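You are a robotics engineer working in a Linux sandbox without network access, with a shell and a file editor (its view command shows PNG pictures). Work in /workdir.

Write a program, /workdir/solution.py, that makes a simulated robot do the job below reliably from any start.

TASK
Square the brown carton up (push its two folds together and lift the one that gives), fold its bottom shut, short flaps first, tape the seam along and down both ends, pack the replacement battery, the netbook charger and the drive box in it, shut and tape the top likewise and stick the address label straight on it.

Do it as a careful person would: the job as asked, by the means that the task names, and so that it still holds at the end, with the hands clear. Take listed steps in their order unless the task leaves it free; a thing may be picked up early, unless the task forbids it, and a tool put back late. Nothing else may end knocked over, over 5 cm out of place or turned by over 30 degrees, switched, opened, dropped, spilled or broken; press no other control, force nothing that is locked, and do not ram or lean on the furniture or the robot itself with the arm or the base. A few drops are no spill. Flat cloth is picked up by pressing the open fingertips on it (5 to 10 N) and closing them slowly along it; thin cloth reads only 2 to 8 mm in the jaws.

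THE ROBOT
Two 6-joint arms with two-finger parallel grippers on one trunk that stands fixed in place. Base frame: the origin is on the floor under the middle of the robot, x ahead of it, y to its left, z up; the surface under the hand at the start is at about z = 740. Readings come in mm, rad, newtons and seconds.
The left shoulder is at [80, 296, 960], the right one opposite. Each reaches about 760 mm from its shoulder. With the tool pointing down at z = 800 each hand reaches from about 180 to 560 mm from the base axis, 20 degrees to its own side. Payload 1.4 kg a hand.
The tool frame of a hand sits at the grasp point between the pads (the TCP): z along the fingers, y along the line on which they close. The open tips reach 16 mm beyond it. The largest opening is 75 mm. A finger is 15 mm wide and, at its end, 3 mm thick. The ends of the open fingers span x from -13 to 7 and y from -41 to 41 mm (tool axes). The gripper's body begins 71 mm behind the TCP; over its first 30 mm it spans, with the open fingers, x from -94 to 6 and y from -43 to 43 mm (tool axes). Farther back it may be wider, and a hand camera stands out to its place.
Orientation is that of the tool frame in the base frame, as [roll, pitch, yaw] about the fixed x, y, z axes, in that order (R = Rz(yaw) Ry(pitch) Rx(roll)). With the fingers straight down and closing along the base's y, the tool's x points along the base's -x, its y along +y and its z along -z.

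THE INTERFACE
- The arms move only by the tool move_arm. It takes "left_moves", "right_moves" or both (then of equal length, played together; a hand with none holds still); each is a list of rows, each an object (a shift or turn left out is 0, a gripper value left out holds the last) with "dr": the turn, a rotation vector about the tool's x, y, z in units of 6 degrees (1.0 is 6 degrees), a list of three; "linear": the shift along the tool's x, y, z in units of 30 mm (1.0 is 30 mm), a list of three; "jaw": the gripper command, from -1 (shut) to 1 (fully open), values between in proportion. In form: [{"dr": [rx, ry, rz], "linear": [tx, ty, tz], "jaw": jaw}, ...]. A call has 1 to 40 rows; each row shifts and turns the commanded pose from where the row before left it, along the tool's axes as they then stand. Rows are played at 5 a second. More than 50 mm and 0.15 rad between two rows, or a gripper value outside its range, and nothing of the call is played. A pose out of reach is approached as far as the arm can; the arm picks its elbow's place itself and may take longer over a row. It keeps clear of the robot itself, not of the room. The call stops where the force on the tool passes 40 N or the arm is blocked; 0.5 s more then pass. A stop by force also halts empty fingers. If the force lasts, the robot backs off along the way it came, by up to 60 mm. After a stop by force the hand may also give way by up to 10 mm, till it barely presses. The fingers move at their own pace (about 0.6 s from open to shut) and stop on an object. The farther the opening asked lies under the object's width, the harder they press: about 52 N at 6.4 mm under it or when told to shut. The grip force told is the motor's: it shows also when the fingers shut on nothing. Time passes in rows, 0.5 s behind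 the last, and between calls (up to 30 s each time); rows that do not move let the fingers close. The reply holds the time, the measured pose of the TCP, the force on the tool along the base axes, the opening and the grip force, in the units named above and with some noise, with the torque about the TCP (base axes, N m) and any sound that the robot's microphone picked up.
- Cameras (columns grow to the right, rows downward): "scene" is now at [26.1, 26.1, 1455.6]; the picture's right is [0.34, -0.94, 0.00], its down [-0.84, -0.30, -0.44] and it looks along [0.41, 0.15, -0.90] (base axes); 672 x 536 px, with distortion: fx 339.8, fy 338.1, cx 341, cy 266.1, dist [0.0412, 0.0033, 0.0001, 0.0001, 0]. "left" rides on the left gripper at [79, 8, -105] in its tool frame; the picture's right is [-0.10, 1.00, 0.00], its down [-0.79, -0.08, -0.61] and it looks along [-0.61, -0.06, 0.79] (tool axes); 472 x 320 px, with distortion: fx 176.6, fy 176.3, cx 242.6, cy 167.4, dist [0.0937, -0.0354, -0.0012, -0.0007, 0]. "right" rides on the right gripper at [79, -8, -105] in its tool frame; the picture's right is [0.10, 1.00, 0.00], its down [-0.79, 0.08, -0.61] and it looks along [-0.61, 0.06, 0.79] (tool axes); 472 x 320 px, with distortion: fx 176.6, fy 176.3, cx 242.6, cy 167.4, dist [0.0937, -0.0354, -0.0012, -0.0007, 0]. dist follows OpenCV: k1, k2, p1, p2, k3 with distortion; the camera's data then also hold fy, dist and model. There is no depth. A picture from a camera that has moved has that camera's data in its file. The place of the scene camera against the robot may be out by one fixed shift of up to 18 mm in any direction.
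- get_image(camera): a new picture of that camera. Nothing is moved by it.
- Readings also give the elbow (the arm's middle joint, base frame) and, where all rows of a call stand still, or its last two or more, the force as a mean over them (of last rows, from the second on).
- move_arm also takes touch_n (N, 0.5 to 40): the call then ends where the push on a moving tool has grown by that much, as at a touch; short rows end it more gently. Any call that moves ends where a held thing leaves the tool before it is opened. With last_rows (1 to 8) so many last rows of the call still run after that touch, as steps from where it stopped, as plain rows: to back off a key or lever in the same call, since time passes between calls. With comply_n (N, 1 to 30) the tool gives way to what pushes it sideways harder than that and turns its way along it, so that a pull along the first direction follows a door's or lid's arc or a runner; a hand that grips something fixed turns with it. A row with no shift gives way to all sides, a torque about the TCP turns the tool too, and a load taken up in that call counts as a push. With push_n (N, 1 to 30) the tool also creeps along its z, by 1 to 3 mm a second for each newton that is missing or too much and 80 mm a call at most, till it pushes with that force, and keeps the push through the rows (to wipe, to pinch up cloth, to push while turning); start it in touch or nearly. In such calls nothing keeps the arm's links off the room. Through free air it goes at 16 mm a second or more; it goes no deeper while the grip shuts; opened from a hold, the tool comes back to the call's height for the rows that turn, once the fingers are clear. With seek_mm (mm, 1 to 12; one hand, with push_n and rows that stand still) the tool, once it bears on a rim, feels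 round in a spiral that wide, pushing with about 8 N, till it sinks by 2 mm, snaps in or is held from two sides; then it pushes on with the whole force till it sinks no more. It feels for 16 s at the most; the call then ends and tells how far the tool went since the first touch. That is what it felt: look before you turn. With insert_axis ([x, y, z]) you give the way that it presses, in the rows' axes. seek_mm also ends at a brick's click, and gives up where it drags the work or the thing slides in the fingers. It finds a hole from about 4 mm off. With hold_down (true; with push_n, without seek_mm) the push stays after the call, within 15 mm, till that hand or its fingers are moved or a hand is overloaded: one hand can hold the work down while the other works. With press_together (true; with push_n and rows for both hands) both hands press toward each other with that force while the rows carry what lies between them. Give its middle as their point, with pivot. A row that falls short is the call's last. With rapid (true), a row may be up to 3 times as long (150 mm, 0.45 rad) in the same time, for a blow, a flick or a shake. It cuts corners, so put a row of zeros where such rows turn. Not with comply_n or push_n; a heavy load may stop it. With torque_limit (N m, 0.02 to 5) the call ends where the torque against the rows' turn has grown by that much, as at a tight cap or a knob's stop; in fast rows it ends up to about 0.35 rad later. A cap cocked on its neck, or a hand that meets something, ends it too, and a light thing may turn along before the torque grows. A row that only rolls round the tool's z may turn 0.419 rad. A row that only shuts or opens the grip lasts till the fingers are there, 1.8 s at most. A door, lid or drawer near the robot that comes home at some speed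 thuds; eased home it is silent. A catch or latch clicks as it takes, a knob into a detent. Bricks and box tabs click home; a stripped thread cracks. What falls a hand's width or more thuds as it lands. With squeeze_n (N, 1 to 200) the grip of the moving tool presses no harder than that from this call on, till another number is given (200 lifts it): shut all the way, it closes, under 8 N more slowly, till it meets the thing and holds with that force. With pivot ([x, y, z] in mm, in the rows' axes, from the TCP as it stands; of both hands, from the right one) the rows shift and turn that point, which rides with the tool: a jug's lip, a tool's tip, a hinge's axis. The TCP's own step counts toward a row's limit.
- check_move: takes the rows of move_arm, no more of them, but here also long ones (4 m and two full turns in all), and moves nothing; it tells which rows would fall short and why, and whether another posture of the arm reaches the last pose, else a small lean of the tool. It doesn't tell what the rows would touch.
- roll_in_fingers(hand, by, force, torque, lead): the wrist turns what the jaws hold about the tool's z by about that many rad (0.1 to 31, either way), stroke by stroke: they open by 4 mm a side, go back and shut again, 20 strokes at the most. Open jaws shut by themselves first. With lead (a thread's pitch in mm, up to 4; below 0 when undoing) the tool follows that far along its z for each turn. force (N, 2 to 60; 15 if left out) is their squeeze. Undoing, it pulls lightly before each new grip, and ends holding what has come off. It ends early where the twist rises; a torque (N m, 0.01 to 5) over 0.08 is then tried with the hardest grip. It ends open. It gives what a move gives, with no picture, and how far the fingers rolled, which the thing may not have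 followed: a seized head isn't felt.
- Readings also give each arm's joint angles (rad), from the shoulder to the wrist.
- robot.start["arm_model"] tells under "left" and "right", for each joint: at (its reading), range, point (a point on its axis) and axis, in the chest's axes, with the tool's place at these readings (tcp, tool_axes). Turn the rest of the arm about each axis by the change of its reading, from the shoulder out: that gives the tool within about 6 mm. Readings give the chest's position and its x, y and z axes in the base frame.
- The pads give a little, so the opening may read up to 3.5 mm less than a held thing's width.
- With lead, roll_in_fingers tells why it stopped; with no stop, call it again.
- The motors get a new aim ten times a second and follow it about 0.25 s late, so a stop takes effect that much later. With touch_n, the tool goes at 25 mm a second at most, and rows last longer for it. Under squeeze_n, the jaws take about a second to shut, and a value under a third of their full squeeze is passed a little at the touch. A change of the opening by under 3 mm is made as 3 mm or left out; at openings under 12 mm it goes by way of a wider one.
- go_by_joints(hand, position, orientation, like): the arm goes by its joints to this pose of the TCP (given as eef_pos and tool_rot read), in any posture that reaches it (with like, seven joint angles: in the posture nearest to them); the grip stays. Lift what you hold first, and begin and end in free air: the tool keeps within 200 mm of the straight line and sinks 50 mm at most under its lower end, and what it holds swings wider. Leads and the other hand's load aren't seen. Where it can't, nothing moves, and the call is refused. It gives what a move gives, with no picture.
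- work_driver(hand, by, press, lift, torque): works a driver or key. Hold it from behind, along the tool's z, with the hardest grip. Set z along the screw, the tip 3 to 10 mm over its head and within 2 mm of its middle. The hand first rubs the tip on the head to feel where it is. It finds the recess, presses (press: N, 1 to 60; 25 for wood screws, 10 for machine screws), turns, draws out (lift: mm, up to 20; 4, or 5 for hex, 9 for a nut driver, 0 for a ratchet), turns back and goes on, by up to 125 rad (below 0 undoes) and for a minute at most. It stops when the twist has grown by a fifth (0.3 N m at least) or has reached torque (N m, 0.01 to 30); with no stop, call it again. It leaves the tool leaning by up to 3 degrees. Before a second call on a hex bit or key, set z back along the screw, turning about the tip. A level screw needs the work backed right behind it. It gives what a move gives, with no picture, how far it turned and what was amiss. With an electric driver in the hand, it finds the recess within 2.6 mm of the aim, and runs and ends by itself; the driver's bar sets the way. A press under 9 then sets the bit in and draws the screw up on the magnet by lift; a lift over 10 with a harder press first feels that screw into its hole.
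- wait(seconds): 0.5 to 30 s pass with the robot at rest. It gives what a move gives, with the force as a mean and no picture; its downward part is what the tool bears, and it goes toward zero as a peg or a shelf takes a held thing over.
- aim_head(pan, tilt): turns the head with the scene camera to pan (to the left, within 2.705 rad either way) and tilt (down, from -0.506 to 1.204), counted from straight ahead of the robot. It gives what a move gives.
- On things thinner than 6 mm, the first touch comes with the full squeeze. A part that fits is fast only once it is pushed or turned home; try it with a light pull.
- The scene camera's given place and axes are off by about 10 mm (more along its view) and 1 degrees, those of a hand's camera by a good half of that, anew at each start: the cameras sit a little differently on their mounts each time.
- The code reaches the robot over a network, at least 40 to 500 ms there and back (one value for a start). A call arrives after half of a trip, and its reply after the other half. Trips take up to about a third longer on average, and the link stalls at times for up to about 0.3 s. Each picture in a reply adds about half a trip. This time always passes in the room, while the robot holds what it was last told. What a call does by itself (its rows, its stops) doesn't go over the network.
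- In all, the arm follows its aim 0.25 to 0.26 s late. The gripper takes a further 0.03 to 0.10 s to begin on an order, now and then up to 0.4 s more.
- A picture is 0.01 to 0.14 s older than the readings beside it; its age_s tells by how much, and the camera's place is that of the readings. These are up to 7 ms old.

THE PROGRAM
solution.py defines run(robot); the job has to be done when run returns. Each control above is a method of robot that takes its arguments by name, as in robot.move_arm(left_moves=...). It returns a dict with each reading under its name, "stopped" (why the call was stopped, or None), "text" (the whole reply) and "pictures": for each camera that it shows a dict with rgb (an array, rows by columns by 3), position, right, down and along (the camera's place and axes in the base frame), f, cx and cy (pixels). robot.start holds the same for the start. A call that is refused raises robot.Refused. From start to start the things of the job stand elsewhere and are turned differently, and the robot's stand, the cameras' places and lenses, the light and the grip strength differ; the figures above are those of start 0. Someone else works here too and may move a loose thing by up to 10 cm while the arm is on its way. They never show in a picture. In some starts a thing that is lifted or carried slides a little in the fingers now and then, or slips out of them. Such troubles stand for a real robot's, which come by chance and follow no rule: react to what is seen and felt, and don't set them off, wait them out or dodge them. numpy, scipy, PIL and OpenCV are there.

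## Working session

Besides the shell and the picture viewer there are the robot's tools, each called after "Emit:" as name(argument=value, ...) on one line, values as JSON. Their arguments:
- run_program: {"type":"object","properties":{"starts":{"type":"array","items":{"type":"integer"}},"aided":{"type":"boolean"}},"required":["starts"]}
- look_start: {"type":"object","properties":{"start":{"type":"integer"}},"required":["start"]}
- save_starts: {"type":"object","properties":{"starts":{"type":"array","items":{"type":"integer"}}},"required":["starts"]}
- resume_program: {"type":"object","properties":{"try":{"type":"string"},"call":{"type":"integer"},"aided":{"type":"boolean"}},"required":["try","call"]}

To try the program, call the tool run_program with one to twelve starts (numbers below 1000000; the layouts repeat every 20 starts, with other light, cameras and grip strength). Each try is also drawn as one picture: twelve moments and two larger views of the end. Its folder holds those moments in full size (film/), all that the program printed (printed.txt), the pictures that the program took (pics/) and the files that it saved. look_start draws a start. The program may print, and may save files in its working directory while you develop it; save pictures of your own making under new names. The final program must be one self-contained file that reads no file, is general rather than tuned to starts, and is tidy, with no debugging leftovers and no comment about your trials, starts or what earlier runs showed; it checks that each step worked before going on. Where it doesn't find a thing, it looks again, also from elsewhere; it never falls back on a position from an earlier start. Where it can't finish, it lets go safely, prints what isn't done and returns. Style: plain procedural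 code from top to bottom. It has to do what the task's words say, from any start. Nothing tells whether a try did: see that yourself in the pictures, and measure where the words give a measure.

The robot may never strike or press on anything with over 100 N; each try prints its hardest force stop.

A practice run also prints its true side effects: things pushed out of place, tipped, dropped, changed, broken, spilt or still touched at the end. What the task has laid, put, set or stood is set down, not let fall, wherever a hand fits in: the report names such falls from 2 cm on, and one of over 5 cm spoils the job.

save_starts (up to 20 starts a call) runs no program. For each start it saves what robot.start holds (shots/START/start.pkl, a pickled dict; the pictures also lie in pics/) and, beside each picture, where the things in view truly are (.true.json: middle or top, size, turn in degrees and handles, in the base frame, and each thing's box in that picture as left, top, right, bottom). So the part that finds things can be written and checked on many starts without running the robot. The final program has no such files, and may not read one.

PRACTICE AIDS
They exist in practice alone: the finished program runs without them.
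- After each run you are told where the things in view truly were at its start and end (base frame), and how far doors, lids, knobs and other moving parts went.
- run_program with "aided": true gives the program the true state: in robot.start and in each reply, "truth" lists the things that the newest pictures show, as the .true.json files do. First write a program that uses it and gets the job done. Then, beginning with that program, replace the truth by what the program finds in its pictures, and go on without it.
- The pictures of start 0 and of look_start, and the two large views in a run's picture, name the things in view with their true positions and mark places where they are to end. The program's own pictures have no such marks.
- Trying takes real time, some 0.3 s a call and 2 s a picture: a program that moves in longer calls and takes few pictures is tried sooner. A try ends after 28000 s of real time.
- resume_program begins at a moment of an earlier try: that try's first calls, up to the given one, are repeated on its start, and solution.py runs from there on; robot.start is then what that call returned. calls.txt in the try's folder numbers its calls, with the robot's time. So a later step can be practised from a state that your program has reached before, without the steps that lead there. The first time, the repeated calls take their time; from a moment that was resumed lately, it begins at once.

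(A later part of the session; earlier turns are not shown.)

Emit:
run_program(starts=[160,161,162,163,164,165,166,167,168,169,170,171], aided=false)

```text
start 160: the program ran to its end; ended at 1797 s after 951 calls; force stops 0; side effects: none; picture: runs/106_start160/film.png
truly, at the start (base frame, mm): brown carton middle [264.0, 34.0, 742.0], turned -82.0 degrees; replacement battery middle [210.0, 329.0, 749.0], turned 90.0 degrees; brown carton inside top [225.0, 28.0, 813.0], turned -82.0 degrees; netbook charger middle [510.0, 138.0, 754.0], turned -58.0 degrees; drive box middle [352.0, 397.0, 751.0], turned 164.0 degrees; address label middle [607.0, -85.0, 815.0], turned -101.0 degrees; brown carton back wall middle [284.0, -105.0, 751.0], turned to 178.0 degrees (shut 90.0, open 0.0); brown carton back bottom flap middle [203.0, -116.0, 751.0], turned to 0.0 degrees (shut 90.0, open 0.0); brown carton back top flap middle [364.0, -93.0, 751.0], turned to 0.0 degrees (shut 90.0, open 0.0); brown carton front bottom flap middle [184.0, 22.0, 742.0], turned to 0.0 degrees (shut 90.0, open 0.0); brown carton left wall middle [259.0, 74.0, 748.0], turned to 2.0 degrees (shut 90.0, open 0.0); brown carton front top flap middle [345.0, 45.0, 742.0], turned to 0.0 degrees (shut 90.0, open 0.0); brown carton left bottom flap middle [182.0, 63.0, 748.0], turned to 0.0 degrees (shut 90.0, open 0.0); brown carton left top flap middle [335.0, 85.0, 748.0], turned to 0.0 degrees (shut 90.0, open 0.0); red tape gun middle [401.0, -272.0, 769.0], turned 11.0 degrees; label feeder middle [633.0, -89.0, 777.0], turned -101.0 degrees
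truly, at the end (base frame, mm): replacement battery middle [210.0, 329.0, 749.0], turned 90.0 degrees; brown carton inside top [225.0, 28.0, 813.0], turned -82.0 degrees; netbook charger middle [510.0, 138.0, 754.0], turned -58.0 degrees; drive box middle [401.0, 331.0, 751.0], turned 164.0 degrees; address label middle [607.0, -85.0, 815.0], turned -101.0 degrees; folded blue t-shirt middle [313.0, -630.0, 771.0], turned -89.0 degrees; folded grey t-shirt middle [305.0, -638.0, 750.0], turned -91.0 degrees
truly, parts that move: brown carton back wall turns from 90 (shut) to 0 (open) degrees: 178 at the start, 178 to 178 on the way, 178 at the end; brown carton back bottom flap turns from 90 (shut) to 0 (open) degrees: 0 at the start, 0 to 0 on the way, 0 at the end; brown carton back top flap turns from 90 (shut) to 0 (open) degrees: 0 at the start, 0 to 0 on the way, 0 at the end; brown carton front bottom flap turns from 90 (shut) to 0 (open) degrees: 0 at the start, 0 to 0 on the way, 0 at the end; brown carton left wall turns from 90 (shut) to 0 (open) degrees: 2 at the start, 2 to 2 on the way, 2 at the end; brown carton front top flap turns from 90 (shut) to 0 (open) degrees: 0 at the start, 0 to 0 on the way, 0 at the end; brown carton left bottom flap turns from 90 (shut) to 0 (open) degrees: 0 at the start, 0 to 0 on the way, 0 at the end; brown carton left top flap turns from 90 (shut) to 0 (open) degrees: 0 at the start, 0 to 0 on the way, 0 at the end
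453 Trouble: the battery could not be moved
774 Trouble: the battery could not be moved
951 Trouble: the battery could not be moved
951 Not done 1 make room

start 161: the program ran to its end; ended at 2396 s after 1026 calls; force stops 0; side effects: none; picture: runs/106_start161/film.png
truly, at the start (base frame, mm): brown carton middle [499.0, 41.0, 742.0], turned -82.0 degrees; replacement battery middle [592.0, 375.0, 749.0], turned 123.0 degrees; brown carton inside top [459.0, 36.0, 813.0], turned -82.0 degrees; netbook charger middle [398.0, 332.0, 754.0], turned -49.0 degrees; drive box middle [472.0, 218.0, 751.0], turned -6.0 degrees; address label middle [715.0, -131.0, 815.0], turned -69.0 degrees; brown carton front bottom flap middle [418.0, 31.0, 742.0], turned to 0.0 degrees (shut 90.0, open 0.0); brown carton left bottom flap middle [417.0, 71.0, 748.0], turned to 0.0 degrees (shut 90.0, open 0.0); brown carton back bottom flap middle [437.0, -108.0, 751.0], turned to 0.0 degrees (shut 90.0, open 0.0); brown carton left wall middle [493.0, 81.0, 748.0], turned to 2.0 degrees (shut 90.0, open 0.0); brown carton back wall middle [517.0, -97.0, 751.0], turned to 178.0 degrees (shut 90.0, open 0.0); brown carton left top flap middle [570.0, 91.0, 748.0], turned to 0.0 degrees (shut 90.0, open 0.0); brown carton front top flap middle [579.0, 52.0, 742.0], turned to 0.0 degrees (shut 90.0, open 0.0); brown carton back top flap middle [598.0, -87.0, 751.0], turned to 0.0 degrees (shut 90.0, open 0.0)
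truly, at the end (base frame, mm): brown carton middle [409.0, 44.0, 787.0], turned 171.0 degrees; address label middle [415.0, 100.0, 835.0], turned -100.0 degrees; folded blue t-shirt middle [463.0, -630.0, 771.0], turned -89.0 degrees; folded grey t-shirt middle [455.0, -638.0, 750.0], turned -91.0 degrees
truly, parts that move: brown carton front bottom flap turns from 90 (shut) to 0 (open) degrees: 0 at the start, -1.2 to 90.4 on the way, 90 at the end; brown carton left bottom flap turns from 90 (shut) to 0 (open) degrees: 0 at the start, 0 to 149.3 on the way, 89.7 at the end; brown carton back bottom flap turns from 90 (shut) to 0 (open) degrees: 0 at the start, -11.3 to 90.4 on the way, 90 at the end; brown carton left wall turns from 90 (shut) to 0 (open) degrees: 2 at the start, 2 to 135 on the way, 88 at the end; brown carton back wall turns from 90 (shut) to 0 (open) degrees: 178 at the start, 45 to 178 on the way, 92 at the end; brown carton left top flap turns from 90 (shut) to 0 (open) degrees: 0 at the start, -1.5 to 146.6 on the way, 90 at the end; brown carton front top flap turns from 90 (shut) to 0 (open) degrees: 0 at the start, -1.5 to 90.4 on the way, 90.3 at the end; brown carton back top flap turns from 90 (shut) to 0 (open) degrees: 0 at the start, -7.8 to 90.3 on the way, 90.2 at the end
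82 Trouble: the charger slipped out of the hand
369 Trouble: the gun slipped out of the hand
579 Trouble: the battery slipped out of the hand
1026 The carton is done

start 162: the program ran to its end; ended at 2170 s after 1017 calls; force stops 0; side effects: none; picture: runs/106_start162/film.png
truly, at the start (base frame, mm): brown carton middle [312.0, -74.0, 742.0], turned -90.0 degrees; replacement battery middle [327.0, 268.0, 749.0], turned -34.0 degrees; brown carton inside top [272.0, -74.0, 813.0], turned -90.0 degrees; netbook charger middle [259.0, 147.0, 754.0], turned 160.0 degrees; drive box middle [487.0, 159.0, 751.0], turned 113.0 degrees; address label middle [514.0, -215.0, 815.0], turned -71.0 degrees; brown carton left wall middle [311.0, -33.0, 748.0], turned to 2.0 degrees (shut 90.0, open 0.0); brown carton back wall middle [313.0, -213.0, 751.0], turned to 178.0 degrees (shut 90.0, open 0.0); brown carton front top flap middle [393.0, -73.0, 742.0], turned to 0.0 degrees (shut 90.0, open 0.0); brown carton front bottom flap middle [230.0, -74.0, 742.0], turned to 0.0 degrees (shut 90.0, open 0.0); brown carton left top flap middle [389.0, -33.0, 748.0], turned to 0.0 degrees (shut 90.0, open 0.0); brown carton left bottom flap middle [234.0, -34.0, 748.0], turned to 0.0 degrees (shut 90.0, open 0.0); brown carton back top flap middle [394.0, -213.0, 751.0], turned to 0.0 degrees (shut 90.0, open 0.0); brown carton back bottom flap middle [231.0, -214.0, 751.0], turned to 0.0 degrees (shut 90.0, open 0.0); label feeder middle [539.0, -207.0, 777.0], turned -71.0 degrees; red tape gun middle [432.0, -443.0, 769.0], turned -7.0 degrees
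truly, at the end (base frame, mm): brown carton middle [419.0, -13.0, 787.0], turned 161.0 degrees; address label middle [441.0, 35.0, 835.0], turned -109.0 degrees; folded blue t-shirt middle [313.0, -730.0, 771.0], turned -89.0 degrees; folded grey t-shirt middle [305.0, -738.0, 750.0], turned -91.0 degrees; red tape gun middle [425.0, -441.0, 769.0], turned -7.0 degrees
truly, parts that move: brown carton left wall turns from 90 (shut) to 0 (open) degrees: 2 at the start, 2 to 135 on the way, 88.1 at the end; brown carton back wall turns from 90 (shut) to 0 (open) degrees: 178 at the start, 45 to 178 on the way, 92 at the end; brown carton front top flap turns from 90 (shut) to 0 (open) degrees: 0 at the start, -1.1 to 90.4 on the way, 90.3 at the end; brown carton front bottom flap turns from 90 (shut) to 0 (open) degrees: 0 at the start, -2.5 to 90.4 on the way, 90 at the end; brown carton left top flap turns from 90 (shut) to 0 (open) degrees: 0 at the start, -5.6 to 146.7 on the way, 90 at the end; brown carton left bottom flap turns from 90 (shut) to 0 (open) degrees: 0 at the start, -0.4 to 149.3 on the way, 89.7 at the end; brown carton back top flap turns from 90 (shut) to 0 (open) degrees: 0 at the start, -11 to 90.3 on the way, 90.2 at the end; brown carton back bottom flap turns from 90 (shut) to 0 (open) degrees: 0 at the start, -5.9 to 90.3 on the way, 90 at the end
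556 Trouble: the battery slipped out of the hand
664 Trouble: the drive box slipped out of the hand
1017 The carton is done

start 163: the program ran to its end; ended at 2286 s after 975 calls; force stops 0; side effects: none; picture: runs/106_start163/film.png
truly, at the start (base frame, mm): brown carton middle [420.0, -30.0, 742.0], turned -90.0 degrees; replacement battery middle [490.0, 289.0, 749.0], turned -27.0 degrees; brown carton inside top [380.0, -30.0, 813.0], turned -90.0 degrees; netbook charger middle [488.0, 151.0, 754.0], turned -9.0 degrees; drive box middle [614.0, 28.0, 751.0], turned 123.0 degrees; address label middle [650.0, -190.0, 815.0], turned -90.0 degrees; brown carton left bottom flap middle [343.0, 10.0, 748.0], turned to 0.0 degrees (shut 90.0, open 0.0); brown carton left wall middle [420.0, 10.0, 748.0], turned to 2.0 degrees (shut 90.0, open 0.0); brown carton front bottom flap middle [339.0, -30.0, 742.0], turned to 0.0 degrees (shut 90.0, open 0.0); brown carton left top flap middle [497.0, 10.0, 748.0], turned to 0.0 degrees (shut 90.0, open 0.0); red tape gun middle [464.0, -406.0, 769.0], turned 10.0 degrees; brown carton front top flap middle [501.0, -30.0, 742.0], turned to 0.0 degrees (shut 90.0, open 0.0); brown carton back bottom flap middle [339.0, -170.0, 751.0], turned to 0.0 degrees (shut 90.0, open 0.0); brown carton right bottom flap middle [343.0, -210.0, 744.0], turned to -0.0 degrees (shut 90.0, open 0.0); brown carton back wall middle [420.0, -170.0, 751.0], turned to 178.0 degrees (shut 90.0, open 0.0); folded blue t-shirt middle [413.0, -730.0, 771.0], turned -89.0 degrees
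truly, at the end (base frame, mm): brown carton middle [400.0, 6.0, 787.0], turned 164.0 degrees; address label middle [413.0, 58.0, 835.0], turned -106.0 degrees; folded blue t-shirt middle [413.0, -730.0, 771.0], turned -89.0 degrees; folded grey t-shirt middle [405.0, -738.0, 750.0], turned -91.0 degrees
truly, parts that move: brown carton left bottom flap turns from 90 (shut) to 0 (open) degrees: 0 at the start, 0 to 150.4 on the way, 89.7 at the end; brown carton left wall turns from 90 (shut) to 0 (open) degrees: 2 at the start, 2 to 135 on the way, 89.1 at the end; brown carton front bottom flap turns from 90 (shut) to 0 (open) degrees: 0 at the start, -2.2 to 90.4 on the way, 90 at the end; brown carton left top flap turns from 90 (shut) to 0 (open) degrees: 0 at the start, -11.1 to 137.4 on the way, 90 at the end; brown carton front top flap turns from 90 (shut) to 0 (open) degrees: 0 at the start, -1.4 to 90.4 on the way, 90.3 at the end; brown carton back bottom flap turns from 90 (shut) to 0 (open) degrees: 0 at the start, -12.7 to 90.4 on the way, 90 at the end; brown carton right bottom flap turns from 90 (shut) to 0 (open) degrees: -0 at the start, -2.2 to 149.1 on the way, 89.7 at the end; brown carton back wall turns from 90 (shut) to 0 (open) degrees: 178 at the start, 45 to 178 on the way, 90.9 at the end
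975 The carton is done

start 164: the program ran to its end; ended at 2274 s after 1000 calls; force stops 0; side effects: none; picture: runs/106_start164/film.png
truly, at the start (base frame, mm): brown carton middle [258.0, -77.0, 742.0], turned -65.0 degrees; replacement battery middle [287.0, 257.0, 749.0], turned -142.0 degrees; brown carton inside top [222.0, -94.0, 813.0], turned -65.0 degrees; netbook charger middle [301.0, 116.0, 754.0], turned -121.0 degrees; drive box middle [479.0, 121.0, 751.0], turned -20.0 degrees; address label middle [578.0, -246.0, 815.0], turned -94.0 degrees; brown carton left top flap middle [311.0, -7.0, 748.0], turned to 0.0 degrees (shut 90.0, open 0.0); brown carton back wall middle [318.0, -203.0, 751.0], turned to 178.0 degrees (shut 90.0, open 0.0); brown carton front top flap middle [331.0, -42.0, 742.0], turned to 0.0 degrees (shut 90.0, open 0.0); brown carton left wall middle [241.0, -40.0, 748.0], turned to 2.0 degrees (shut 90.0, open 0.0); brown carton back top flap middle [391.0, -168.0, 751.0], turned to 0.0 degrees (shut 90.0, open 0.0); brown carton back bottom flap middle [244.0, -238.0, 751.0], turned to 0.0 degrees (shut 90.0, open 0.0); brown carton front bottom flap middle [184.0, -111.0, 742.0], turned to 0.0 degrees (shut 90.0, open 0.0); brown carton left bottom flap middle [171.0, -74.0, 748.0], turned to 0.0 degrees (shut 90.0, open 0.0); label feeder middle [604.0, -248.0, 777.0], turned -94.0 degrees; carton leaflet middle [709.0, 70.0, 873.0], turned -90.0 degrees
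truly, at the end (base frame, mm): brown carton middle [408.0, -8.0, 787.0], turned 161.0 degrees; address label middle [424.0, 36.0, 835.0], turned -110.0 degrees; folded blue t-shirt middle [313.0, -780.0, 771.0], turned -89.0 degrees; red tape gun middle [435.0, -471.0, 769.0], turned -3.0 degrees
truly, parts that move: brown carton left top flap turns from 90 (shut) to 0 (open) degrees: 0 at the start, -3.1 to 146.8 on the way, 90 at the end; brown carton back wall turns from 90 (shut) to 0 (open) degrees: 178 at the start, 45 to 178 on the way, 91.9 at the end; brown carton front top flap turns from 90 (shut) to 0 (open) degrees: 0 at the start, -1 to 90.3 on the way, 90.3 at the end; brown carton left wall turns from 90 (shut) to 0 (open) degrees: 2 at the start, 2 to 135 on the way, 88.1 at the end; brown carton back top flap turns from 90 (shut) to 0 (open) degrees: 0 at the start, -9.1 to 90.3 on the way, 90.2 at the end; brown carton back bottom flap turns from 90 (shut) to 0 (open) degrees: 0 at the start, -10.2 to 90.3 on the way, 90 at the end; brown carton front bottom flap turns from 90 (shut) to 0 (open) degrees: 0 at the start, -0.3 to 90.4 on the way, 90 at the end; brown carton left bottom flap turns from 90 (shut) to 0 (open) degrees: 0 at the start, 0 to 149.8 on the way, 89.7 at the end
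592 Trouble: the left arm finds no free way
1000 The carton is done

start 165: the program ran to its end; ended at 2064 s after 916 calls; force stops 0; side effects: none; picture: runs/106_start165/film.png
truly, at the start (base frame, mm): brown carton middle [390.0, -6.0, 742.0], turned -105.0 degrees; replacement battery middle [387.0, 358.0, 749.0], turned 150.0 degrees; brown carton inside top [351.0, 4.0, 813.0], turned -105.0 degrees; netbook charger middle [255.0, 175.0, 754.0], turned 107.0 degrees; drive box middle [561.0, 193.0, 751.0], turned 71.0 degrees; address label middle [544.0, -154.0, 815.0], turned -105.0 degrees; red tape gun middle [468.0, -430.0, 769.0], turned -4.0 degrees; brown carton left bottom flap middle [325.0, 53.0, 748.0], turned to 0.0 degrees (shut 90.0, open 0.0); brown carton left wall middle [400.0, 32.0, 748.0], turned to 2.0 degrees (shut 90.0, open 0.0); brown carton front bottom flap middle [311.0, 15.0, 742.0], turned to 0.0 degrees (shut 90.0, open 0.0); folded blue t-shirt middle [363.0, -730.0, 771.0], turned -89.0 degrees; folded grey t-shirt middle [355.0, -738.0, 750.0], turned -91.0 degrees; brown carton left top flap middle [475.0, 12.0, 748.0], turned to 0.0 degrees (shut 90.0, open 0.0); brown carton right top flap middle [417.0, -200.0, 744.0], turned to -0.0 degrees (shut 90.0, open 0.0); brown carton right wall middle [342.0, -180.0, 744.0], turned to 2.0 degrees (shut 90.0, open 0.0); brown carton front top flap middle [468.0, -28.0, 742.0], turned to 0.0 degrees (shut 90.0, open 0.0)
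truly, at the end (base frame, mm): brown carton middle [434.0, 103.0, 787.0], turned -14.0 degrees; address label middle [411.0, 17.0, 836.0], turned -104.0 degrees; folded blue t-shirt middle [363.0, -730.0, 771.0], turned -89.0 degrees; folded grey t-shirt middle [355.0, -738.0, 750.0], turned -91.0 degrees
truly, parts that move: brown carton left bottom flap turns from 90 (shut) to 0 (open) degrees: 0 at the start, 0 to 149.4 on the way, 89.7 at the end; brown carton left wall turns from 90 (shut) to 0 (open) degrees: 2 at the start, 2 to 135 on the way, 88.1 at the end; brown carton front bottom flap turns from 90 (shut) to 0 (open) degrees: 0 at the start, -0.2 to 90.4 on the way, 90 at the end; brown carton left top flap turns from 90 (shut) to 0 (open) degrees: 0 at the start, -3.9 to 146.7 on the way, 90 at the end; brown carton right top flap turns from 90 (shut) to 0 (open) degrees: -0 at the start, -1.7 to 138.3 on the way, 90 at the end; brown carton right wall turns from 90 (shut) to 0 (open) degrees: 2 at the start, 2 to 135 on the way, 88.1 at the end; brown carton front top flap turns from 90 (shut) to 0 (open) degrees: 0 at the start, -1 to 90.3 on the way, 90.2 at the end; brown carton back top flap turns from 90 (shut) to 0 (open) degrees: 0 at the start, -9.6 to 90.4 on the way, 90.3 at the end
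534 Trouble: the charger slipped out of the hand
719 Trouble: the gun slipped out of the hand
916 The carton is done

start 166: the program ran to its end; ended at 2715 s after 1204 calls; force stops 0; side effects: none; picture: runs/106_start166/film.png
truly, at the start (base frame, mm): brown carton middle [403.0, -139.0, 742.0], turned -86.0 degrees; replacement battery middle [514.0, 214.0, 749.0], turned -147.0 degrees; brown carton inside top [364.0, -142.0, 813.0], turned -86.0 degrees; netbook charger middle [635.0, -60.0, 754.0], turned -18.0 degrees; drive box middle [589.0, 70.0, 751.0], turned 74.0 degrees; address label middle [612.0, -298.0, 815.0], turned -111.0 degrees; brown carton back bottom flap middle [333.0, -285.0, 751.0], turned to 0.0 degrees (shut 90.0, open 0.0); brown carton front bottom flap middle [322.0, -146.0, 742.0], turned to 0.0 degrees (shut 90.0, open 0.0); brown carton back wall middle [414.0, -279.0, 751.0], turned to 178.0 degrees (shut 90.0, open 0.0); brown carton left bottom flap middle [323.0, -105.0, 748.0], turned to 0.0 degrees (shut 90.0, open 0.0); brown carton left wall middle [400.0, -99.0, 748.0], turned to 2.0 degrees (shut 90.0, open 0.0); brown carton back top flap middle [495.0, -272.0, 751.0], turned to 0.0 degrees (shut 90.0, open 0.0); brown carton front top flap middle [484.0, -133.0, 742.0], turned to 0.0 degrees (shut 90.0, open 0.0); brown carton left top flap middle [477.0, -93.0, 748.0], turned to 0.0 degrees (shut 90.0, open 0.0); label feeder middle [636.0, -308.0, 777.0], turned -111.0 degrees; red tape gun middle [488.0, -522.0, 769.0], turned 16.0 degrees
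truly, at the end (base frame, mm): brown carton middle [441.0, 81.0, 787.0], turned -15.0 degrees; address label middle [404.0, -105.0, 789.0], turned -172.0 degrees
truly, parts that move: brown carton back bottom flap turns from 90 (shut) to 0 (open) degrees: 0 at the start, -13.5 to 90.4 on the way, 90 at the end; brown carton front bottom flap turns from 90 (shut) to 0 (open) degrees: 0 at the start, -3.5 to 90.4 on the way, 90 at the end; brown carton back wall turns from 90 (shut) to 0 (open) degrees: 178 at the start, 45 to 178 on the way, 91.9 at the end; brown carton left bottom flap turns from 90 (shut) to 0 (open) degrees: 0 at the start, -0.9 to 149.7 on the way, 89.7 at the end; brown carton left wall turns from 90 (shut) to 0 (open) degrees: 2 at the start, 2 to 135 on the way, 88.1 at the end; brown carton back top flap turns from 90 (shut) to 0 (open) degrees: 0 at the start, -9.5 to 90.4 on the way, 90.3 at the end; brown carton front top flap turns from 90 (shut) to 0 (open) degrees: 0 at the start, -1.1 to 90.3 on the way, 90.1 at the end; brown carton left top flap turns from 90 (shut) to 0 (open) degrees: 0 at the start, 0 to 146.7 on the way, 90 at the end
462 Trouble: the tape did not stick all the way
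1042 Trouble: the left arm was stopped on its way: row 1 (row 1: the arm would meet the other arm; short by 18.0 mm and 0.052 rad)
1127 Trouble: the label does not lie straight on the carton
1203 Trouble: the label does not lie straight on the carton
1203 Not done 15 stick the label on

start 167: the program ran to its end; ended at 2292 s after 913 calls; force stops 0; side effects: none; picture: runs/106_start167/film.png
truly, at the start (base frame, mm): brown carton middle [362.0, -119.0, 742.0], turned -90.0 degrees; replacement battery middle [343.0, 239.0, 749.0], turned -1.0 degrees; brown carton inside top [323.0, -119.0, 813.0], turned -90.0 degrees; netbook charger middle [376.0, 96.0, 754.0], turned -121.0 degrees; drive box middle [497.0, 57.0, 751.0], turned 52.0 degrees; address label middle [672.0, -232.0, 815.0], turned -109.0 degrees; brown carton back wall middle [362.0, -259.0, 751.0], turned to 178.0 degrees (shut 90.0, open 0.0); brown carton left wall middle [363.0, -79.0, 748.0], turned to 2.0 degrees (shut 90.0, open 0.0); brown carton back bottom flap middle [280.0, -259.0, 751.0], turned to 0.0 degrees (shut 90.0, open 0.0); brown carton front bottom flap middle [281.0, -119.0, 742.0], turned to 0.0 degrees (shut 90.0, open 0.0); brown carton back top flap middle [443.0, -260.0, 751.0], turned to 0.0 degrees (shut 90.0, open 0.0); brown carton front top flap middle [444.0, -120.0, 742.0], turned to 0.0 degrees (shut 90.0, open 0.0); brown carton left bottom flap middle [285.0, -79.0, 748.0], turned to 0.0 degrees (shut 90.0, open 0.0); brown carton left top flap middle [440.0, -80.0, 748.0], turned to 0.0 degrees (shut 90.0, open 0.0); red tape gun middle [493.0, -474.0, 769.0], turned 17.0 degrees; label feeder middle [696.0, -241.0, 777.0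], turned -109.0 degrees
truly, at the end (base frame, mm): brown carton middle [433.0, 189.0, 787.0], turned -10.0 degrees; address label middle [419.0, 98.0, 835.0], turned -100.0 degrees; folded blue t-shirt middle [363.0, -780.0, 771.0], turned -89.0 degrees
truly, parts that move: brown carton back wall turns from 90 (shut) to 0 (open) degrees: 178 at the start, 45 to 178 on the way, 91.9 at the end; brown carton left wall turns from 90 (shut) to 0 (open) degrees: 2 at the start, 2 to 135 on the way, 88.1 at the end; brown carton back bottom flap turns from 90 (shut) to 0 (open) degrees: 0 at the start, -9.7 to 90.4 on the way, 90 at the end; brown carton front bottom flap turns from 90 (shut) to 0 (open) degrees: 0 at the start, -0.1 to 90.3 on the way, 90 at the end; brown carton back top flap turns from 90 (shut) to 0 (open) degrees: 0 at the start, -7.1 to 90.4 on the way, 90.3 at the end; brown carton front top flap turns from 90 (shut) to 0 (open) degrees: 0 at the start, -1.4 to 90.3 on the way, 90.2 at the end; brown carton left bottom flap turns from 90 (shut) to 0 (open) degrees: 0 at the start, 0 to 149.6 on the way, 89.7 at the end; brown carton left top flap turns from 90 (shut) to 0 (open) degrees: 0 at the start, -2.9 to 146.7 on the way, 89.9 at the end
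913 The carton is done

start 168: the program ran to its end; ended at 2080 s after 950 calls; force stops 0; side effects: none; picture: runs/106_start168/film.png
truly, at the start (base frame, mm): brown carton middle [313.0, -17.0, 742.0], turned -113.0 degrees; replacement battery middle [404.0, 261.0, 749.0], turned 4.0 degrees; brown carton inside top [277.0, -1.0, 813.0], turned -113.0 degrees; netbook charger middle [545.0, 170.0, 754.0], turned 39.0 degrees; drive box middle [316.0, 173.0, 751.0], turned -10.0 degrees; address label middle [574.0, -155.0, 815.0], turned -109.0 degrees; brown carton front top flap middle [388.0, -49.0, 742.0], turned to 0.0 degrees (shut 90.0, open 0.0); brown carton left wall middle [329.0, 20.0, 748.0], turned to 2.0 degrees (shut 90.0, open 0.0); brown carton left top flap middle [400.0, -11.0, 748.0], turned to 0.0 degrees (shut 90.0, open 0.0); brown carton back wall middle [258.0, -145.0, 751.0], turned to 178.0 degrees (shut 90.0, open 0.0); brown carton back top flap middle [332.0, -178.0, 751.0], turned to 0.0 degrees (shut 90.0, open 0.0); brown carton front bottom flap middle [239.0, 15.0, 742.0], turned to 0.0 degrees (shut 90.0, open 0.0); brown carton left bottom flap middle [258.0, 51.0, 748.0], turned to 0.0 degrees (shut 90.0, open 0.0); brown carton back bottom flap middle [183.0, -113.0, 751.0], turned to 0.0 degrees (shut 90.0, open 0.0); label feeder middle [599.0, -163.0, 777.0], turned -109.0 degrees; red tape gun middle [395.0, -389.0, 769.0], turned 19.0 degrees
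truly, at the end (base frame, mm): brown carton middle [397.0, 5.0, 787.0], turned 162.0 degrees; address label middle [415.0, 97.0, 835.0], turned -108.0 degrees; folded blue t-shirt middle [313.0, -680.0, 771.0], turned -89.0 degrees; folded grey t-shirt middle [305.0, -688.0, 750.0], turned -91.0 degrees
truly, parts that move: brown carton front top flap turns from 90 (shut) to 0 (open) degrees: 0 at the start, -0.6 to 90.4 on the way, 90.2 at the end; brown carton left wall turns from 90 (shut) to 0 (open) degrees: 2 at the start, 2 to 135 on the way, 87.9 at the end; brown carton left top flap turns from 90 (shut) to 0 (open) degrees: 0 at the start, -3.1 to 146.7 on the way, 90 at the end; brown carton back wall turns from 90 (shut) to 0 (open) degrees: 178 at the start, 45 to 178 on the way, 92.1 at the end; brown carton back top flap turns from 90 (shut) to 0 (open) degrees: 0 at the start, -11.8 to 90.3 on the way, 90.3 at the end; brown carton front bottom flap turns from 90 (shut) to 0 (open) degrees: 0 at the start, -0.4 to 90.4 on the way, 90 at the end; brown carton left bottom flap turns from 90 (shut) to 0 (open) degrees: 0 at the start, -1.3 to 149.4 on the way, 89.7 at the end; brown carton back bottom flap turns from 90 (shut) to 0 (open) degrees: 0 at the start, -13.7 to 90.4 on the way, 90 at the end
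950 The carton is done

start 169: the program ran to its end; ended at 2262 s after 1010 calls; force stops 0; side effects: none; picture: runs/106_start169/film.png
truly, at the start (base frame, mm): brown carton middle [289.0, -14.0, 742.0], turned -73.0 degrees; replacement battery middle [461.0, 287.0, 749.0], turned 60.0 degrees; brown carton inside top [251.0, -25.0, 813.0], turned -73.0 degrees; netbook charger middle [324.0, 166.0, 754.0], turned -153.0 degrees; drive box middle [512.0, -49.0, 751.0], turned 77.0 degrees; address label middle [616.0, -285.0, 815.0], turned -80.0 degrees; brown carton back wall middle [331.0, -147.0, 751.0], turned to 178.0 degrees (shut 90.0, open 0.0); brown carton back bottom flap middle [253.0, -171.0, 751.0], turned to 0.0 degrees (shut 90.0, open 0.0); brown carton back top flap middle [408.0, -123.0, 751.0], turned to 0.0 degrees (shut 90.0, open 0.0); brown carton left top flap middle [351.0, 48.0, 748.0], turned to 0.0 degrees (shut 90.0, open 0.0); brown carton front bottom flap middle [211.0, -38.0, 742.0], turned to 0.0 degrees (shut 90.0, open 0.0); brown carton left wall middle [277.0, 25.0, 748.0], turned to 2.0 degrees (shut 90.0, open 0.0); brown carton front top flap middle [366.0, 11.0, 742.0], turned to 0.0 degrees (shut 90.0, open 0.0); brown carton left bottom flap middle [203.0, 2.0, 748.0], turned to 0.0 degrees (shut 90.0, open 0.0); label feeder middle [641.0, -280.0, 777.0], turned -80.0 degrees; carton leaflet middle [759.0, 70.0, 873.0], turned -90.0 degrees
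truly, at the end (base frame, mm): brown carton middle [438.0, 150.0, 787.0], turned -13.0 degrees; address label middle [422.0, 63.0, 835.0], turned -103.0 degrees; folded blue t-shirt middle [363.0, -780.0, 771.0], turned -89.0 degrees; folded grey t-shirt middle [355.0, -788.0, 750.0], turned -91.0 degrees
truly, parts that move: brown carton back wall turns from 90 (shut) to 0 (open) degrees: 178 at the start, 45 to 178 on the way, 92 at the end; brown carton back bottom flap turns from 90 (shut) to 0 (open) degrees: 0 at the start, -10.8 to 90.3 on the way, 90 at the end; brown carton back top flap turns from 90 (shut) to 0 (open) degrees: 0 at the start, -11 to 90.4 on the way, 90.3 at the end; brown carton left top flap turns from 90 (shut) to 0 (open) degrees: 0 at the start, -2.4 to 146.7 on the way, 90 at the end; brown carton front bottom flap turns from 90 (shut) to 0 (open) degrees: 0 at the start, -2.7 to 90.4 on the way, 90 at the end; brown carton left wall turns from 90 (shut) to 0 (open) degrees: 2 at the start, 2 to 135 on the way, 88 at the end; brown carton front top flap turns from 90 (shut) to 0 (open) degrees: 0 at the start, -0.7 to 90.3 on the way, 90.2 at the end; brown carton left bottom flap turns from 90 (shut) to 0 (open) degrees: 0 at the start, -0.2 to 149.9 on the way, 89.7 at the end
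1010 The carton is done

start 170: the program ran to its end; ended at 1622 s after 686 calls; force stops 0; side effects: none; picture: runs/106_start170/film.png
truly, at the start (base frame, mm): brown carton middle [390.0, 67.0, 742.0], turned -78.0 degrees; replacement battery middle [450.0, 335.0, 749.0], turned -80.0 degrees; brown carton inside top [352.0, 58.0, 813.0], turned -78.0 degrees; netbook charger middle [314.0, 295.0, 754.0], turned 126.0 degrees; drive box middle [581.0, 272.0, 751.0], turned -164.0 degrees; address label middle [601.0, -11.0, 815.0], turned -78.0 degrees; brown carton back bottom flap middle [341.0, -87.0, 751.0], turned to 0.0 degrees (shut 90.0, open 0.0); brown carton front bottom flap middle [311.0, 49.0, 742.0], turned to 0.0 degrees (shut 90.0, open 0.0); brown carton back wall middle [420.0, -70.0, 751.0], turned to 178.0 degrees (shut 90.0, open 0.0); brown carton left bottom flap middle [306.0, 89.0, 748.0], turned to 0.0 degrees (shut 90.0, open 0.0); brown carton left wall middle [382.0, 106.0, 748.0], turned to 2.0 degrees (shut 90.0, open 0.0); brown carton back top flap middle [500.0, -52.0, 751.0], turned to 0.0 degrees (shut 90.0, open 0.0); brown carton front top flap middle [470.0, 84.0, 742.0], turned to 0.0 degrees (shut 90.0, open 0.0); brown carton left top flap middle [457.0, 123.0, 748.0], turned to 0.0 degrees (shut 90.0, open 0.0); label feeder middle [626.0, -5.0, 777.0], turned -78.0 degrees; red tape gun middle [541.0, -311.0, 769.0], turned -10.0 degrees
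truly, at the end (base frame, mm): brown carton middle [455.0, 43.0, 856.0], turned 8.0 degrees; replacement battery middle [453.0, 407.0, 749.0], turned -35.0 degrees; brown carton inside top [445.0, 114.0, 896.0], turned 8.0 degrees; netbook charger middle [277.0, 383.0, 754.0], turned 127.0 degrees; drive box middle [581.0, 272.0, 751.0], turned -164.0 degrees; address label middle [601.0, -11.0, 815.0], turned -78.0 degrees; folded blue t-shirt middle [413.0, -630.0, 771.0], turned -89.0 degrees; folded grey t-shirt middle [405.0, -638.0, 750.0], turned -91.0 degrees
truly, parts that move: brown carton back bottom flap turns from 90 (shut) to 0 (open) degrees: 0 at the start, -10 to 90.3 on the way, 89.3 at the end; brown carton front bottom flap turns from 90 (shut) to 0 (open) degrees: 0 at the start, 0 to 90.3 on the way, 89.3 at the end; brown carton back wall turns from 90 (shut) to 0 (open) degrees: 178 at the start, 45 to 178 on the way, 92 at the end; brown carton left bottom flap turns from 90 (shut) to 0 (open) degrees: 0 at the start, -1.6 to 149.7 on the way, 89.6 at the end; brown carton left wall turns from 90 (shut) to 0 (open) degrees: 2 at the start, 2 to 135 on the way, 88 at the end; brown carton back top flap turns from 90 (shut) to 0 (open) degrees: 0 at the start, -0.9 to 2.5 on the way, -0.6 at the end; brown carton front top flap turns from 90 (shut) to 0 (open) degrees: 0 at the start, -0.9 to 2.7 on the way, 1.5 at the end; brown carton left top flap turns from 90 (shut) to 0 (open) degrees: 0 at the start, 0 to 2.2 on the way, 1.1 at the end
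255 Trouble: a short flap did not go down
449 Trouble: the tape gun ran off its way
544 Trouble: the tape gun ran off its way
666 Trouble: the tape gun ran off its way
686 Not done 7 tape the bottom

start 171: the program ran to its end; ended at 2599 s after 1059 calls; force stops 0; side effects: none; picture: runs/106_start171/film.png
truly, at the start (base frame, mm): brown carton middle [479.0, -156.0, 742.0], turned -94.0 degrees; replacement battery middle [404.0, 262.0, 749.0], turned -84.0 degrees; brown carton inside top [440.0, -153.0, 813.0], turned -94.0 degrees; netbook charger middle [456.0, 55.0, 754.0], turned -30.0 degrees; drive box middle [546.0, 187.0, 751.0], turned 164.0 degrees; address label middle [663.0, -297.0, 815.0], turned -96.0 degrees; brown carton front bottom flap middle [398.0, -150.0, 742.0], turned to 0.0 degrees (shut 90.0, open 0.0); brown carton left bottom flap middle [404.0, -111.0, 748.0], turned to 0.0 degrees (shut 90.0, open 0.0); brown carton back bottom flap middle [389.0, -290.0, 751.0], turned to 0.0 degrees (shut 90.0, open 0.0); brown carton left wall middle [482.0, -116.0, 748.0], turned to 2.0 degrees (shut 90.0, open 0.0); brown carton back wall middle [470.0, -295.0, 751.0], turned to 178.0 degrees (shut 90.0, open 0.0); brown carton left top flap middle [559.0, -120.0, 748.0], turned to 0.0 degrees (shut 90.0, open 0.0); brown carton front top flap middle [560.0, -161.0, 742.0], turned to 0.0 degrees (shut 90.0, open 0.0); brown carton back top flap middle [551.0, -300.0, 751.0], turned to 0.0 degrees (shut 90.0, open 0.0)
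truly, at the end (base frame, mm): brown carton middle [424.0, -61.0, 787.0], turned 170.0 degrees; address label middle [439.0, -6.0, 835.0], turned -100.0 degrees
truly, parts that move: brown carton front bottom flap turns from 90 (shut) to 0 (open) degrees: 0 at the start, -1.2 to 90.4 on the way, 90 at the end; brown carton left bottom flap turns from 90 (shut) to 0 (open) degrees: 0 at the start, -0.5 to 151.1 on the way, 89.7 at the end; brown carton back bottom flap turns from 90 (shut) to 0 (open) degrees: 0 at the start, -9.5 to 90.4 on the way, 90 at the end; brown carton left wall turns from 90 (shut) to 0 (open) degrees: 2 at the start, 2 to 135 on the way, 87.3 at the end; brown carton back wall turns from 90 (shut) to 0 (open) degrees: 178 at the start, 45 to 178 on the way, 92.2 at the end; brown carton left top flap turns from 90 (shut) to 0 (open) degrees: 0 at the start, -0.6 to 138.4 on the way, 89.9 at the end; brown carton front top flap turns from 90 (shut) to 0 (open) degrees: 0 at the start, -1.4 to 90.3 on the way, 90.3 at the end; brown carton back top flap turns from 90 (shut) to 0 (open) degrees: 0 at the start, -1.3 to 90.3 on the way, 90.2 at the end
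339 Trouble: a short flap did not go down
1059 The carton is done
```

```bash
cd /workdir; head -40 runs/106_start160/log.txt | cut -c1-200
```

```text
  
(np.float64(200.0), np.float64(465.0)) {'leaflet': array([694., 204., -87.]), 'feeder': array([ 623.,  -96., -101.]), 'gun': array([ 390., -279.,   11.]), 'carton': array([254.,  30., -82.]), 'drive b
== checkpoint survey call 64
===== 0 plan the work t 141.9
  [66] refit battery scene 0.40 [647.4 431.9   0.2]
  [66] refit battery scene 0.53 [612.4 439.   -0.5]
  [66] work_place [425.  80. 165.]
  [66] landing 11 left -1 [410. 100. -90.]
  [66] landing 28 left -1 [400.  80. 255.]
#66 done
== checkpoint 1 call 66
===== 1 make room t 157.4
  [68] refit battery scene 0.40 [647.4 431.9   0.2]
  [68] refit battery scene 0.53 [612.4 439.   -0.4]
  [68] best_move battery -999 None [647. 432.   0.] None
  [71] settle l [-3. -2. -6.]
  [73] refit battery left 0.42 [647.4 431.9   0.2]
  [76] refit battery scene 0.53 [612.4 439.1  -0.5]
  [76] locate battery left inf [612.4 439.1  -0.5]
  [81] refit battery left 0.42 [612.4 439.1  -0.5]
  [84] refit battery scene 0.56 [598.3 439.1  -0.8]
  [84] locate battery left inf [598.3 439.1  -0.8]
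  [89] refit battery left 0.50 [593.8 439.9  -0.8]
  [98] refit battery left 0.54 [657.4 440.2  -0.6]
  [101] refit battery scene 0.52 [612.4 439.   -0.5]
  [101] locate battery left inf [612.4 439.   -0.5]
  [101] slide battery [542.4 446.9   0.2] [612.4 439.   -0.5]
  [101] best_move battery -999 None [612. 439.  -0.] None
  [104] settle l [-7. -2. -7.]
  [106] refit battery left 0.40 [612.4 439.   -0.5]
  [109] refit battery scene 0.56 [598.2 439.1  -0.8]
  [109] locate battery left inf [598.2 439.1  -0.8]
  [113] settle l [-6. -0. -5.]
  [115] refit battery left 0.44 [588.5 442.4  -0.6]
  [124] refit battery left 0.47 [601.6 439.6  -0.6]
  [127] refit battery scene 0.55 [601.6 439.   -0.6]
  [127] locate battery left inf [601.6 439.   -0.6]
  [129] settle l [-3.  0. -6.]
  [131] refit battery left 0.40 [601.6 439.   -0.6]
  [134] refit battery scene 0.55 [601.6 439.   -0.6]
```

```bash
cd /workdir; sed -n '/===== 13/,$p' runs/106_start166/log.txt | cut -c1-200 | head -50; echo; head -3 runs/106_start170/log.txt | cut -c1-300;  sed -n '/===== 4/,$p' runs/106_start170/log.txt | cut -c1-200 | head -70
```

```text
===== 13 tape the top t 1951.9
  [893] take gun right True 21.8
  [901] refit carton scene 0.60 [414.1  14.6 166.5  94.   85.3  85.2  48.9  53.3  -7.6]
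  [912] grip_seen gun [-6.  0. -2.] [ 0.  0. -0.]
  [917] heard: rip
  [919] heard: rip
  [924] heard: rip
  [925] run_roller [-4. -2.  5.] [2. 1. 0.] r [ 3. -2.  4.]
  [929] heard: rip
  [930] heard: rip, rip
  [931] heard: rip, rip
  [932] heard: rip, rip
  [932] run_roller [-6. -1.  5.] [2. 8. 0.] r [ 2. -1.  6.]
  [936] settle l [ 6. -2.  7.]
  [939] heard: rip
  [940] heard: rip
  [946] heard: rip
  [947] heard: rip
  [948] heard: rip
  [952] run_roller [-2.  2.  1.] [ 2. 10.  3.] r [-0. -2.  1.]
  [955] heard: snap
  [958] grip_seen gun [ 3. -0. -5.] [ 0. 12. -0.]
  [964] set_down r [ 0. -1.  3.]
  [967] put_down right [ 503.  -515.2   39.5]
#970 done
== checkpoint 14 call 970
===== 14 put the tape gun back t 2183.6
  [980] take gun right True 21.8
  [984] grip_seen gun [-3. -0.  4.] [ 0.  1. -1.]
  [989] set_down r [ 0.  1. -0.]
  [992] put_down right [ 496.1 -515.2   17.2]
#992 done
== checkpoint 15 call 992
===== 15 stick the label on t 2226.5
  [995] label_plan 14 right 1 35 [ 0. 22. 90.] 35.0
  [995] label_plan 14 right 1 35 [ 0. 22. 90.] 35.0
  [1007] take_label 0.3
  [1013] refit carton scene 0.49 [423.   26.1 172.2]
  [1015] refit carton scene 0.53 [322.3 176.7 180.7]
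  [1015] locate carton scene 190 [322.3 176.7 180.7]
  [1019] refit carton scene 0.48 [306.  137.4 182.6]
  [1021] refit carton scene 0.59 [426.3  17.2 165.3]
  [1021] locate carton scene 192 [426.3  17.2 165.3]
  [1028] refit carton scene 0.46 [324.1  37.9 181.6]
  [1030] refit carton scene 0.53 [322.3 176.9 180.3]
  [1030] locate carton scene 192 [322.3 176.9 180.3]
  [1035] right hand out of reach, approached as far as the arm can: row 11 (row 11: the arm would meet the other arm; short by 6.0 mm and 0.0 rad)
  [1037] left hand out of reach, approached as far as the arm can: row 23 (row 23: the arm would meet the other arm; short by 7.0 mm and 0.017 rad)
  [1039] left hand out of reach, approached as far as the arm can: row 1 (row 1: the arm would meet the other arm; short by 16.0 mm and 0.052 rad)
  [1041] left hand out of reach, approached as far as the arm can: row 1 (row 1: the arm would meet the other arm; short by 18.0 mm and 0.052 rad)

  
(np.float64(230.0), np.float64(475.0)) {'leaflet': array([807., 220., -91.]), 'feeder': array([617.,  -3., -78.]), 'gun': array([ 530., -311.,  -10.]), 'carton': array([381.,  71., -78.]), 'drive box': array([573., 278.,  16.]), 'battery': array([441., 341., 100.]), 'charger': array([303., 301., 126
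== checkpoint survey call 66
===== 4 fold the bottom's short flaps t 471.7
  [199] refit leaflet scene 0.50 [810.3 219.3 -89.4]
  [199] refit carton scene 0.57 [341.5 179.  -91.6 161.   -2.    0.4   2.6  -9.3   2.4]
  [199] refit drive box scene 0.50 [572.5 276.7  15. ]
  [199] refit drive box scene 0.50 [572.6 276.8  14.8]
  [203] refit carton scene 0.58 [341.5 178.9 -92.2 161.   -1.4   0.6   4.3 -10.1   1.4]
  [213] refit carton scene 0.59 [348.2 174.9 -89.1 161.   22.    0.3   2.1 -10.1   4.1]
  [213] break_flap 0 [348.2 174.9 -89.1 161.   22.    0.3   2.1 -10.1   4.1]
  [219] refit carton scene 0.60 [347.8 170.7 -88.7 161.   20.9   0.3   2.6  -2.3   4.2]
  [228] refit carton scene 0.58 [345.1 182.6 -85.9 161.   22.3  23.1   2.8  -9.8   2.5]
  [228] break_flap 1 [345.1 182.6 -85.9 161.   22.3  23.1   2.8  -9.8   2.5]
  [255] fold_short_flaps False [88.7 73.   2.8 -9.8]
Trouble: a short flap did not go down
  [260] refit leaflet scene 0.49 [810.3 219.3 -89.4]
  [260] refit leaflet scene 0.50 [810.  219.3 -89.4]
  [260] refit drive box scene 0.45 [572.4 277.3  14.6]
  [260] refit drive box scene 0.45 [572.5 277.4  14.3]
  [282] fold_short_flaps True [87.5 89.3  3.4 -9.8]
#282 done
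== checkpoint 5 call 282
===== 5 fold the bottom's long flaps t 687.4
  [287] refit leaflet scene 0.49 [810.3 219.3 -89.4]
  [287] refit leaflet scene 0.49 [810.5 219.4 -89.4]
  [287] refit drive box scene 0.45 [572.3 277.2  14.6]
  [287] refit drive box scene 0.45 [572.2 277.5  14. ]
  [289] settle l [ 6. -1.  6.]
  [303] drag [410. 120. 180.] [409.5 129.5  -0.2 161.   87.4  85.4   0.7  -5.4   2.2]
  [319] crease 2 34 [87.4 85.4 16.  -5.4]
  [322] settle l [1. 0. 1.] r [-5. -2. -3.]
  [338] crease 3 92 [87.4 85.4 16.  53. ]
  [354] crease 2 92 [87.4 85.4 53.  53. ]
#355 done
== checkpoint 6 call 355
===== 6 lay the tape gun ready t 840.1
  [359] refit leaflet scene 0.50 [810.2 219.3 -89.4]
  [369] take gun right True 21.8
  [373] grip_seen gun [-2. -0.  0.] [-0.  0. -0.]
  [381] set_down r [ 1. -0. -3.]
  [384] put_down right [ 530.4 -311.1   59.8]
#384 done
== checkpoint 7 call 384
===== 7 tape the bottom t 898.1
  [387] refit leaflet scene 0.50 [810.2 219.3 -89.4]
  [395] settle r [ 6. -1.  6.]
  [396] take gun right True 21.8
  [407] STOP stopped in row 7 (right hand): the arm was blocked; the commanded pose is now the measured one
  [417] grip_seen gun [-0.  1.  6.] [-0. -0. -0.]
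  [422] heard: rip
  [424] heard: rip
  [429] heard: rip
  [430] heard: rip
  [430] run_roller [-4. -3.  4.] [2. 2. 0.] r [0. 0. 8.]
  [434] heard: rip
  [435] heard: rip, rip
  [436] heard: rip
  [437] heard: rip, rip
  [437] STOP stopped in row 15 (right hand): the arm was blocked; the commanded pose is now the measured one
  [439] run_roller [-5. -7.  4.] [2. 8. 0.] r [ 2.  3. 11.]
  [444] heard: rip, rip
  [446] heard: rip
  [447] STOP stopped in row 9 (right hand): the arm was blocked; the commanded pose is now the measured one
Trouble: the tape gun ran off its way
  [451] STOP stopped in row 11 (right hand): the arm was blocked; the commanded pose is now the measured one
  [455] heard: snap
  [458] grip_seen gun [0. 0. 3.] [-0.  4. -0.]
  [462] set_down r [ 0. -1.  1.]
  [465] put_down right [ 531.8 -309.3   59.6]
  [468] refit leaflet scene 0.51 [810.1 219.3 -89.5]
  [468] refit carton scene 0.54 [405.5 131.3 184.7 161.   90.2  87.9  75.4  80.2   2. ]
  [470] refit carton scene 0.49 [404.2 131.5 184.9 161.   89.9  89.2  52.3  68.2   2.5]
```

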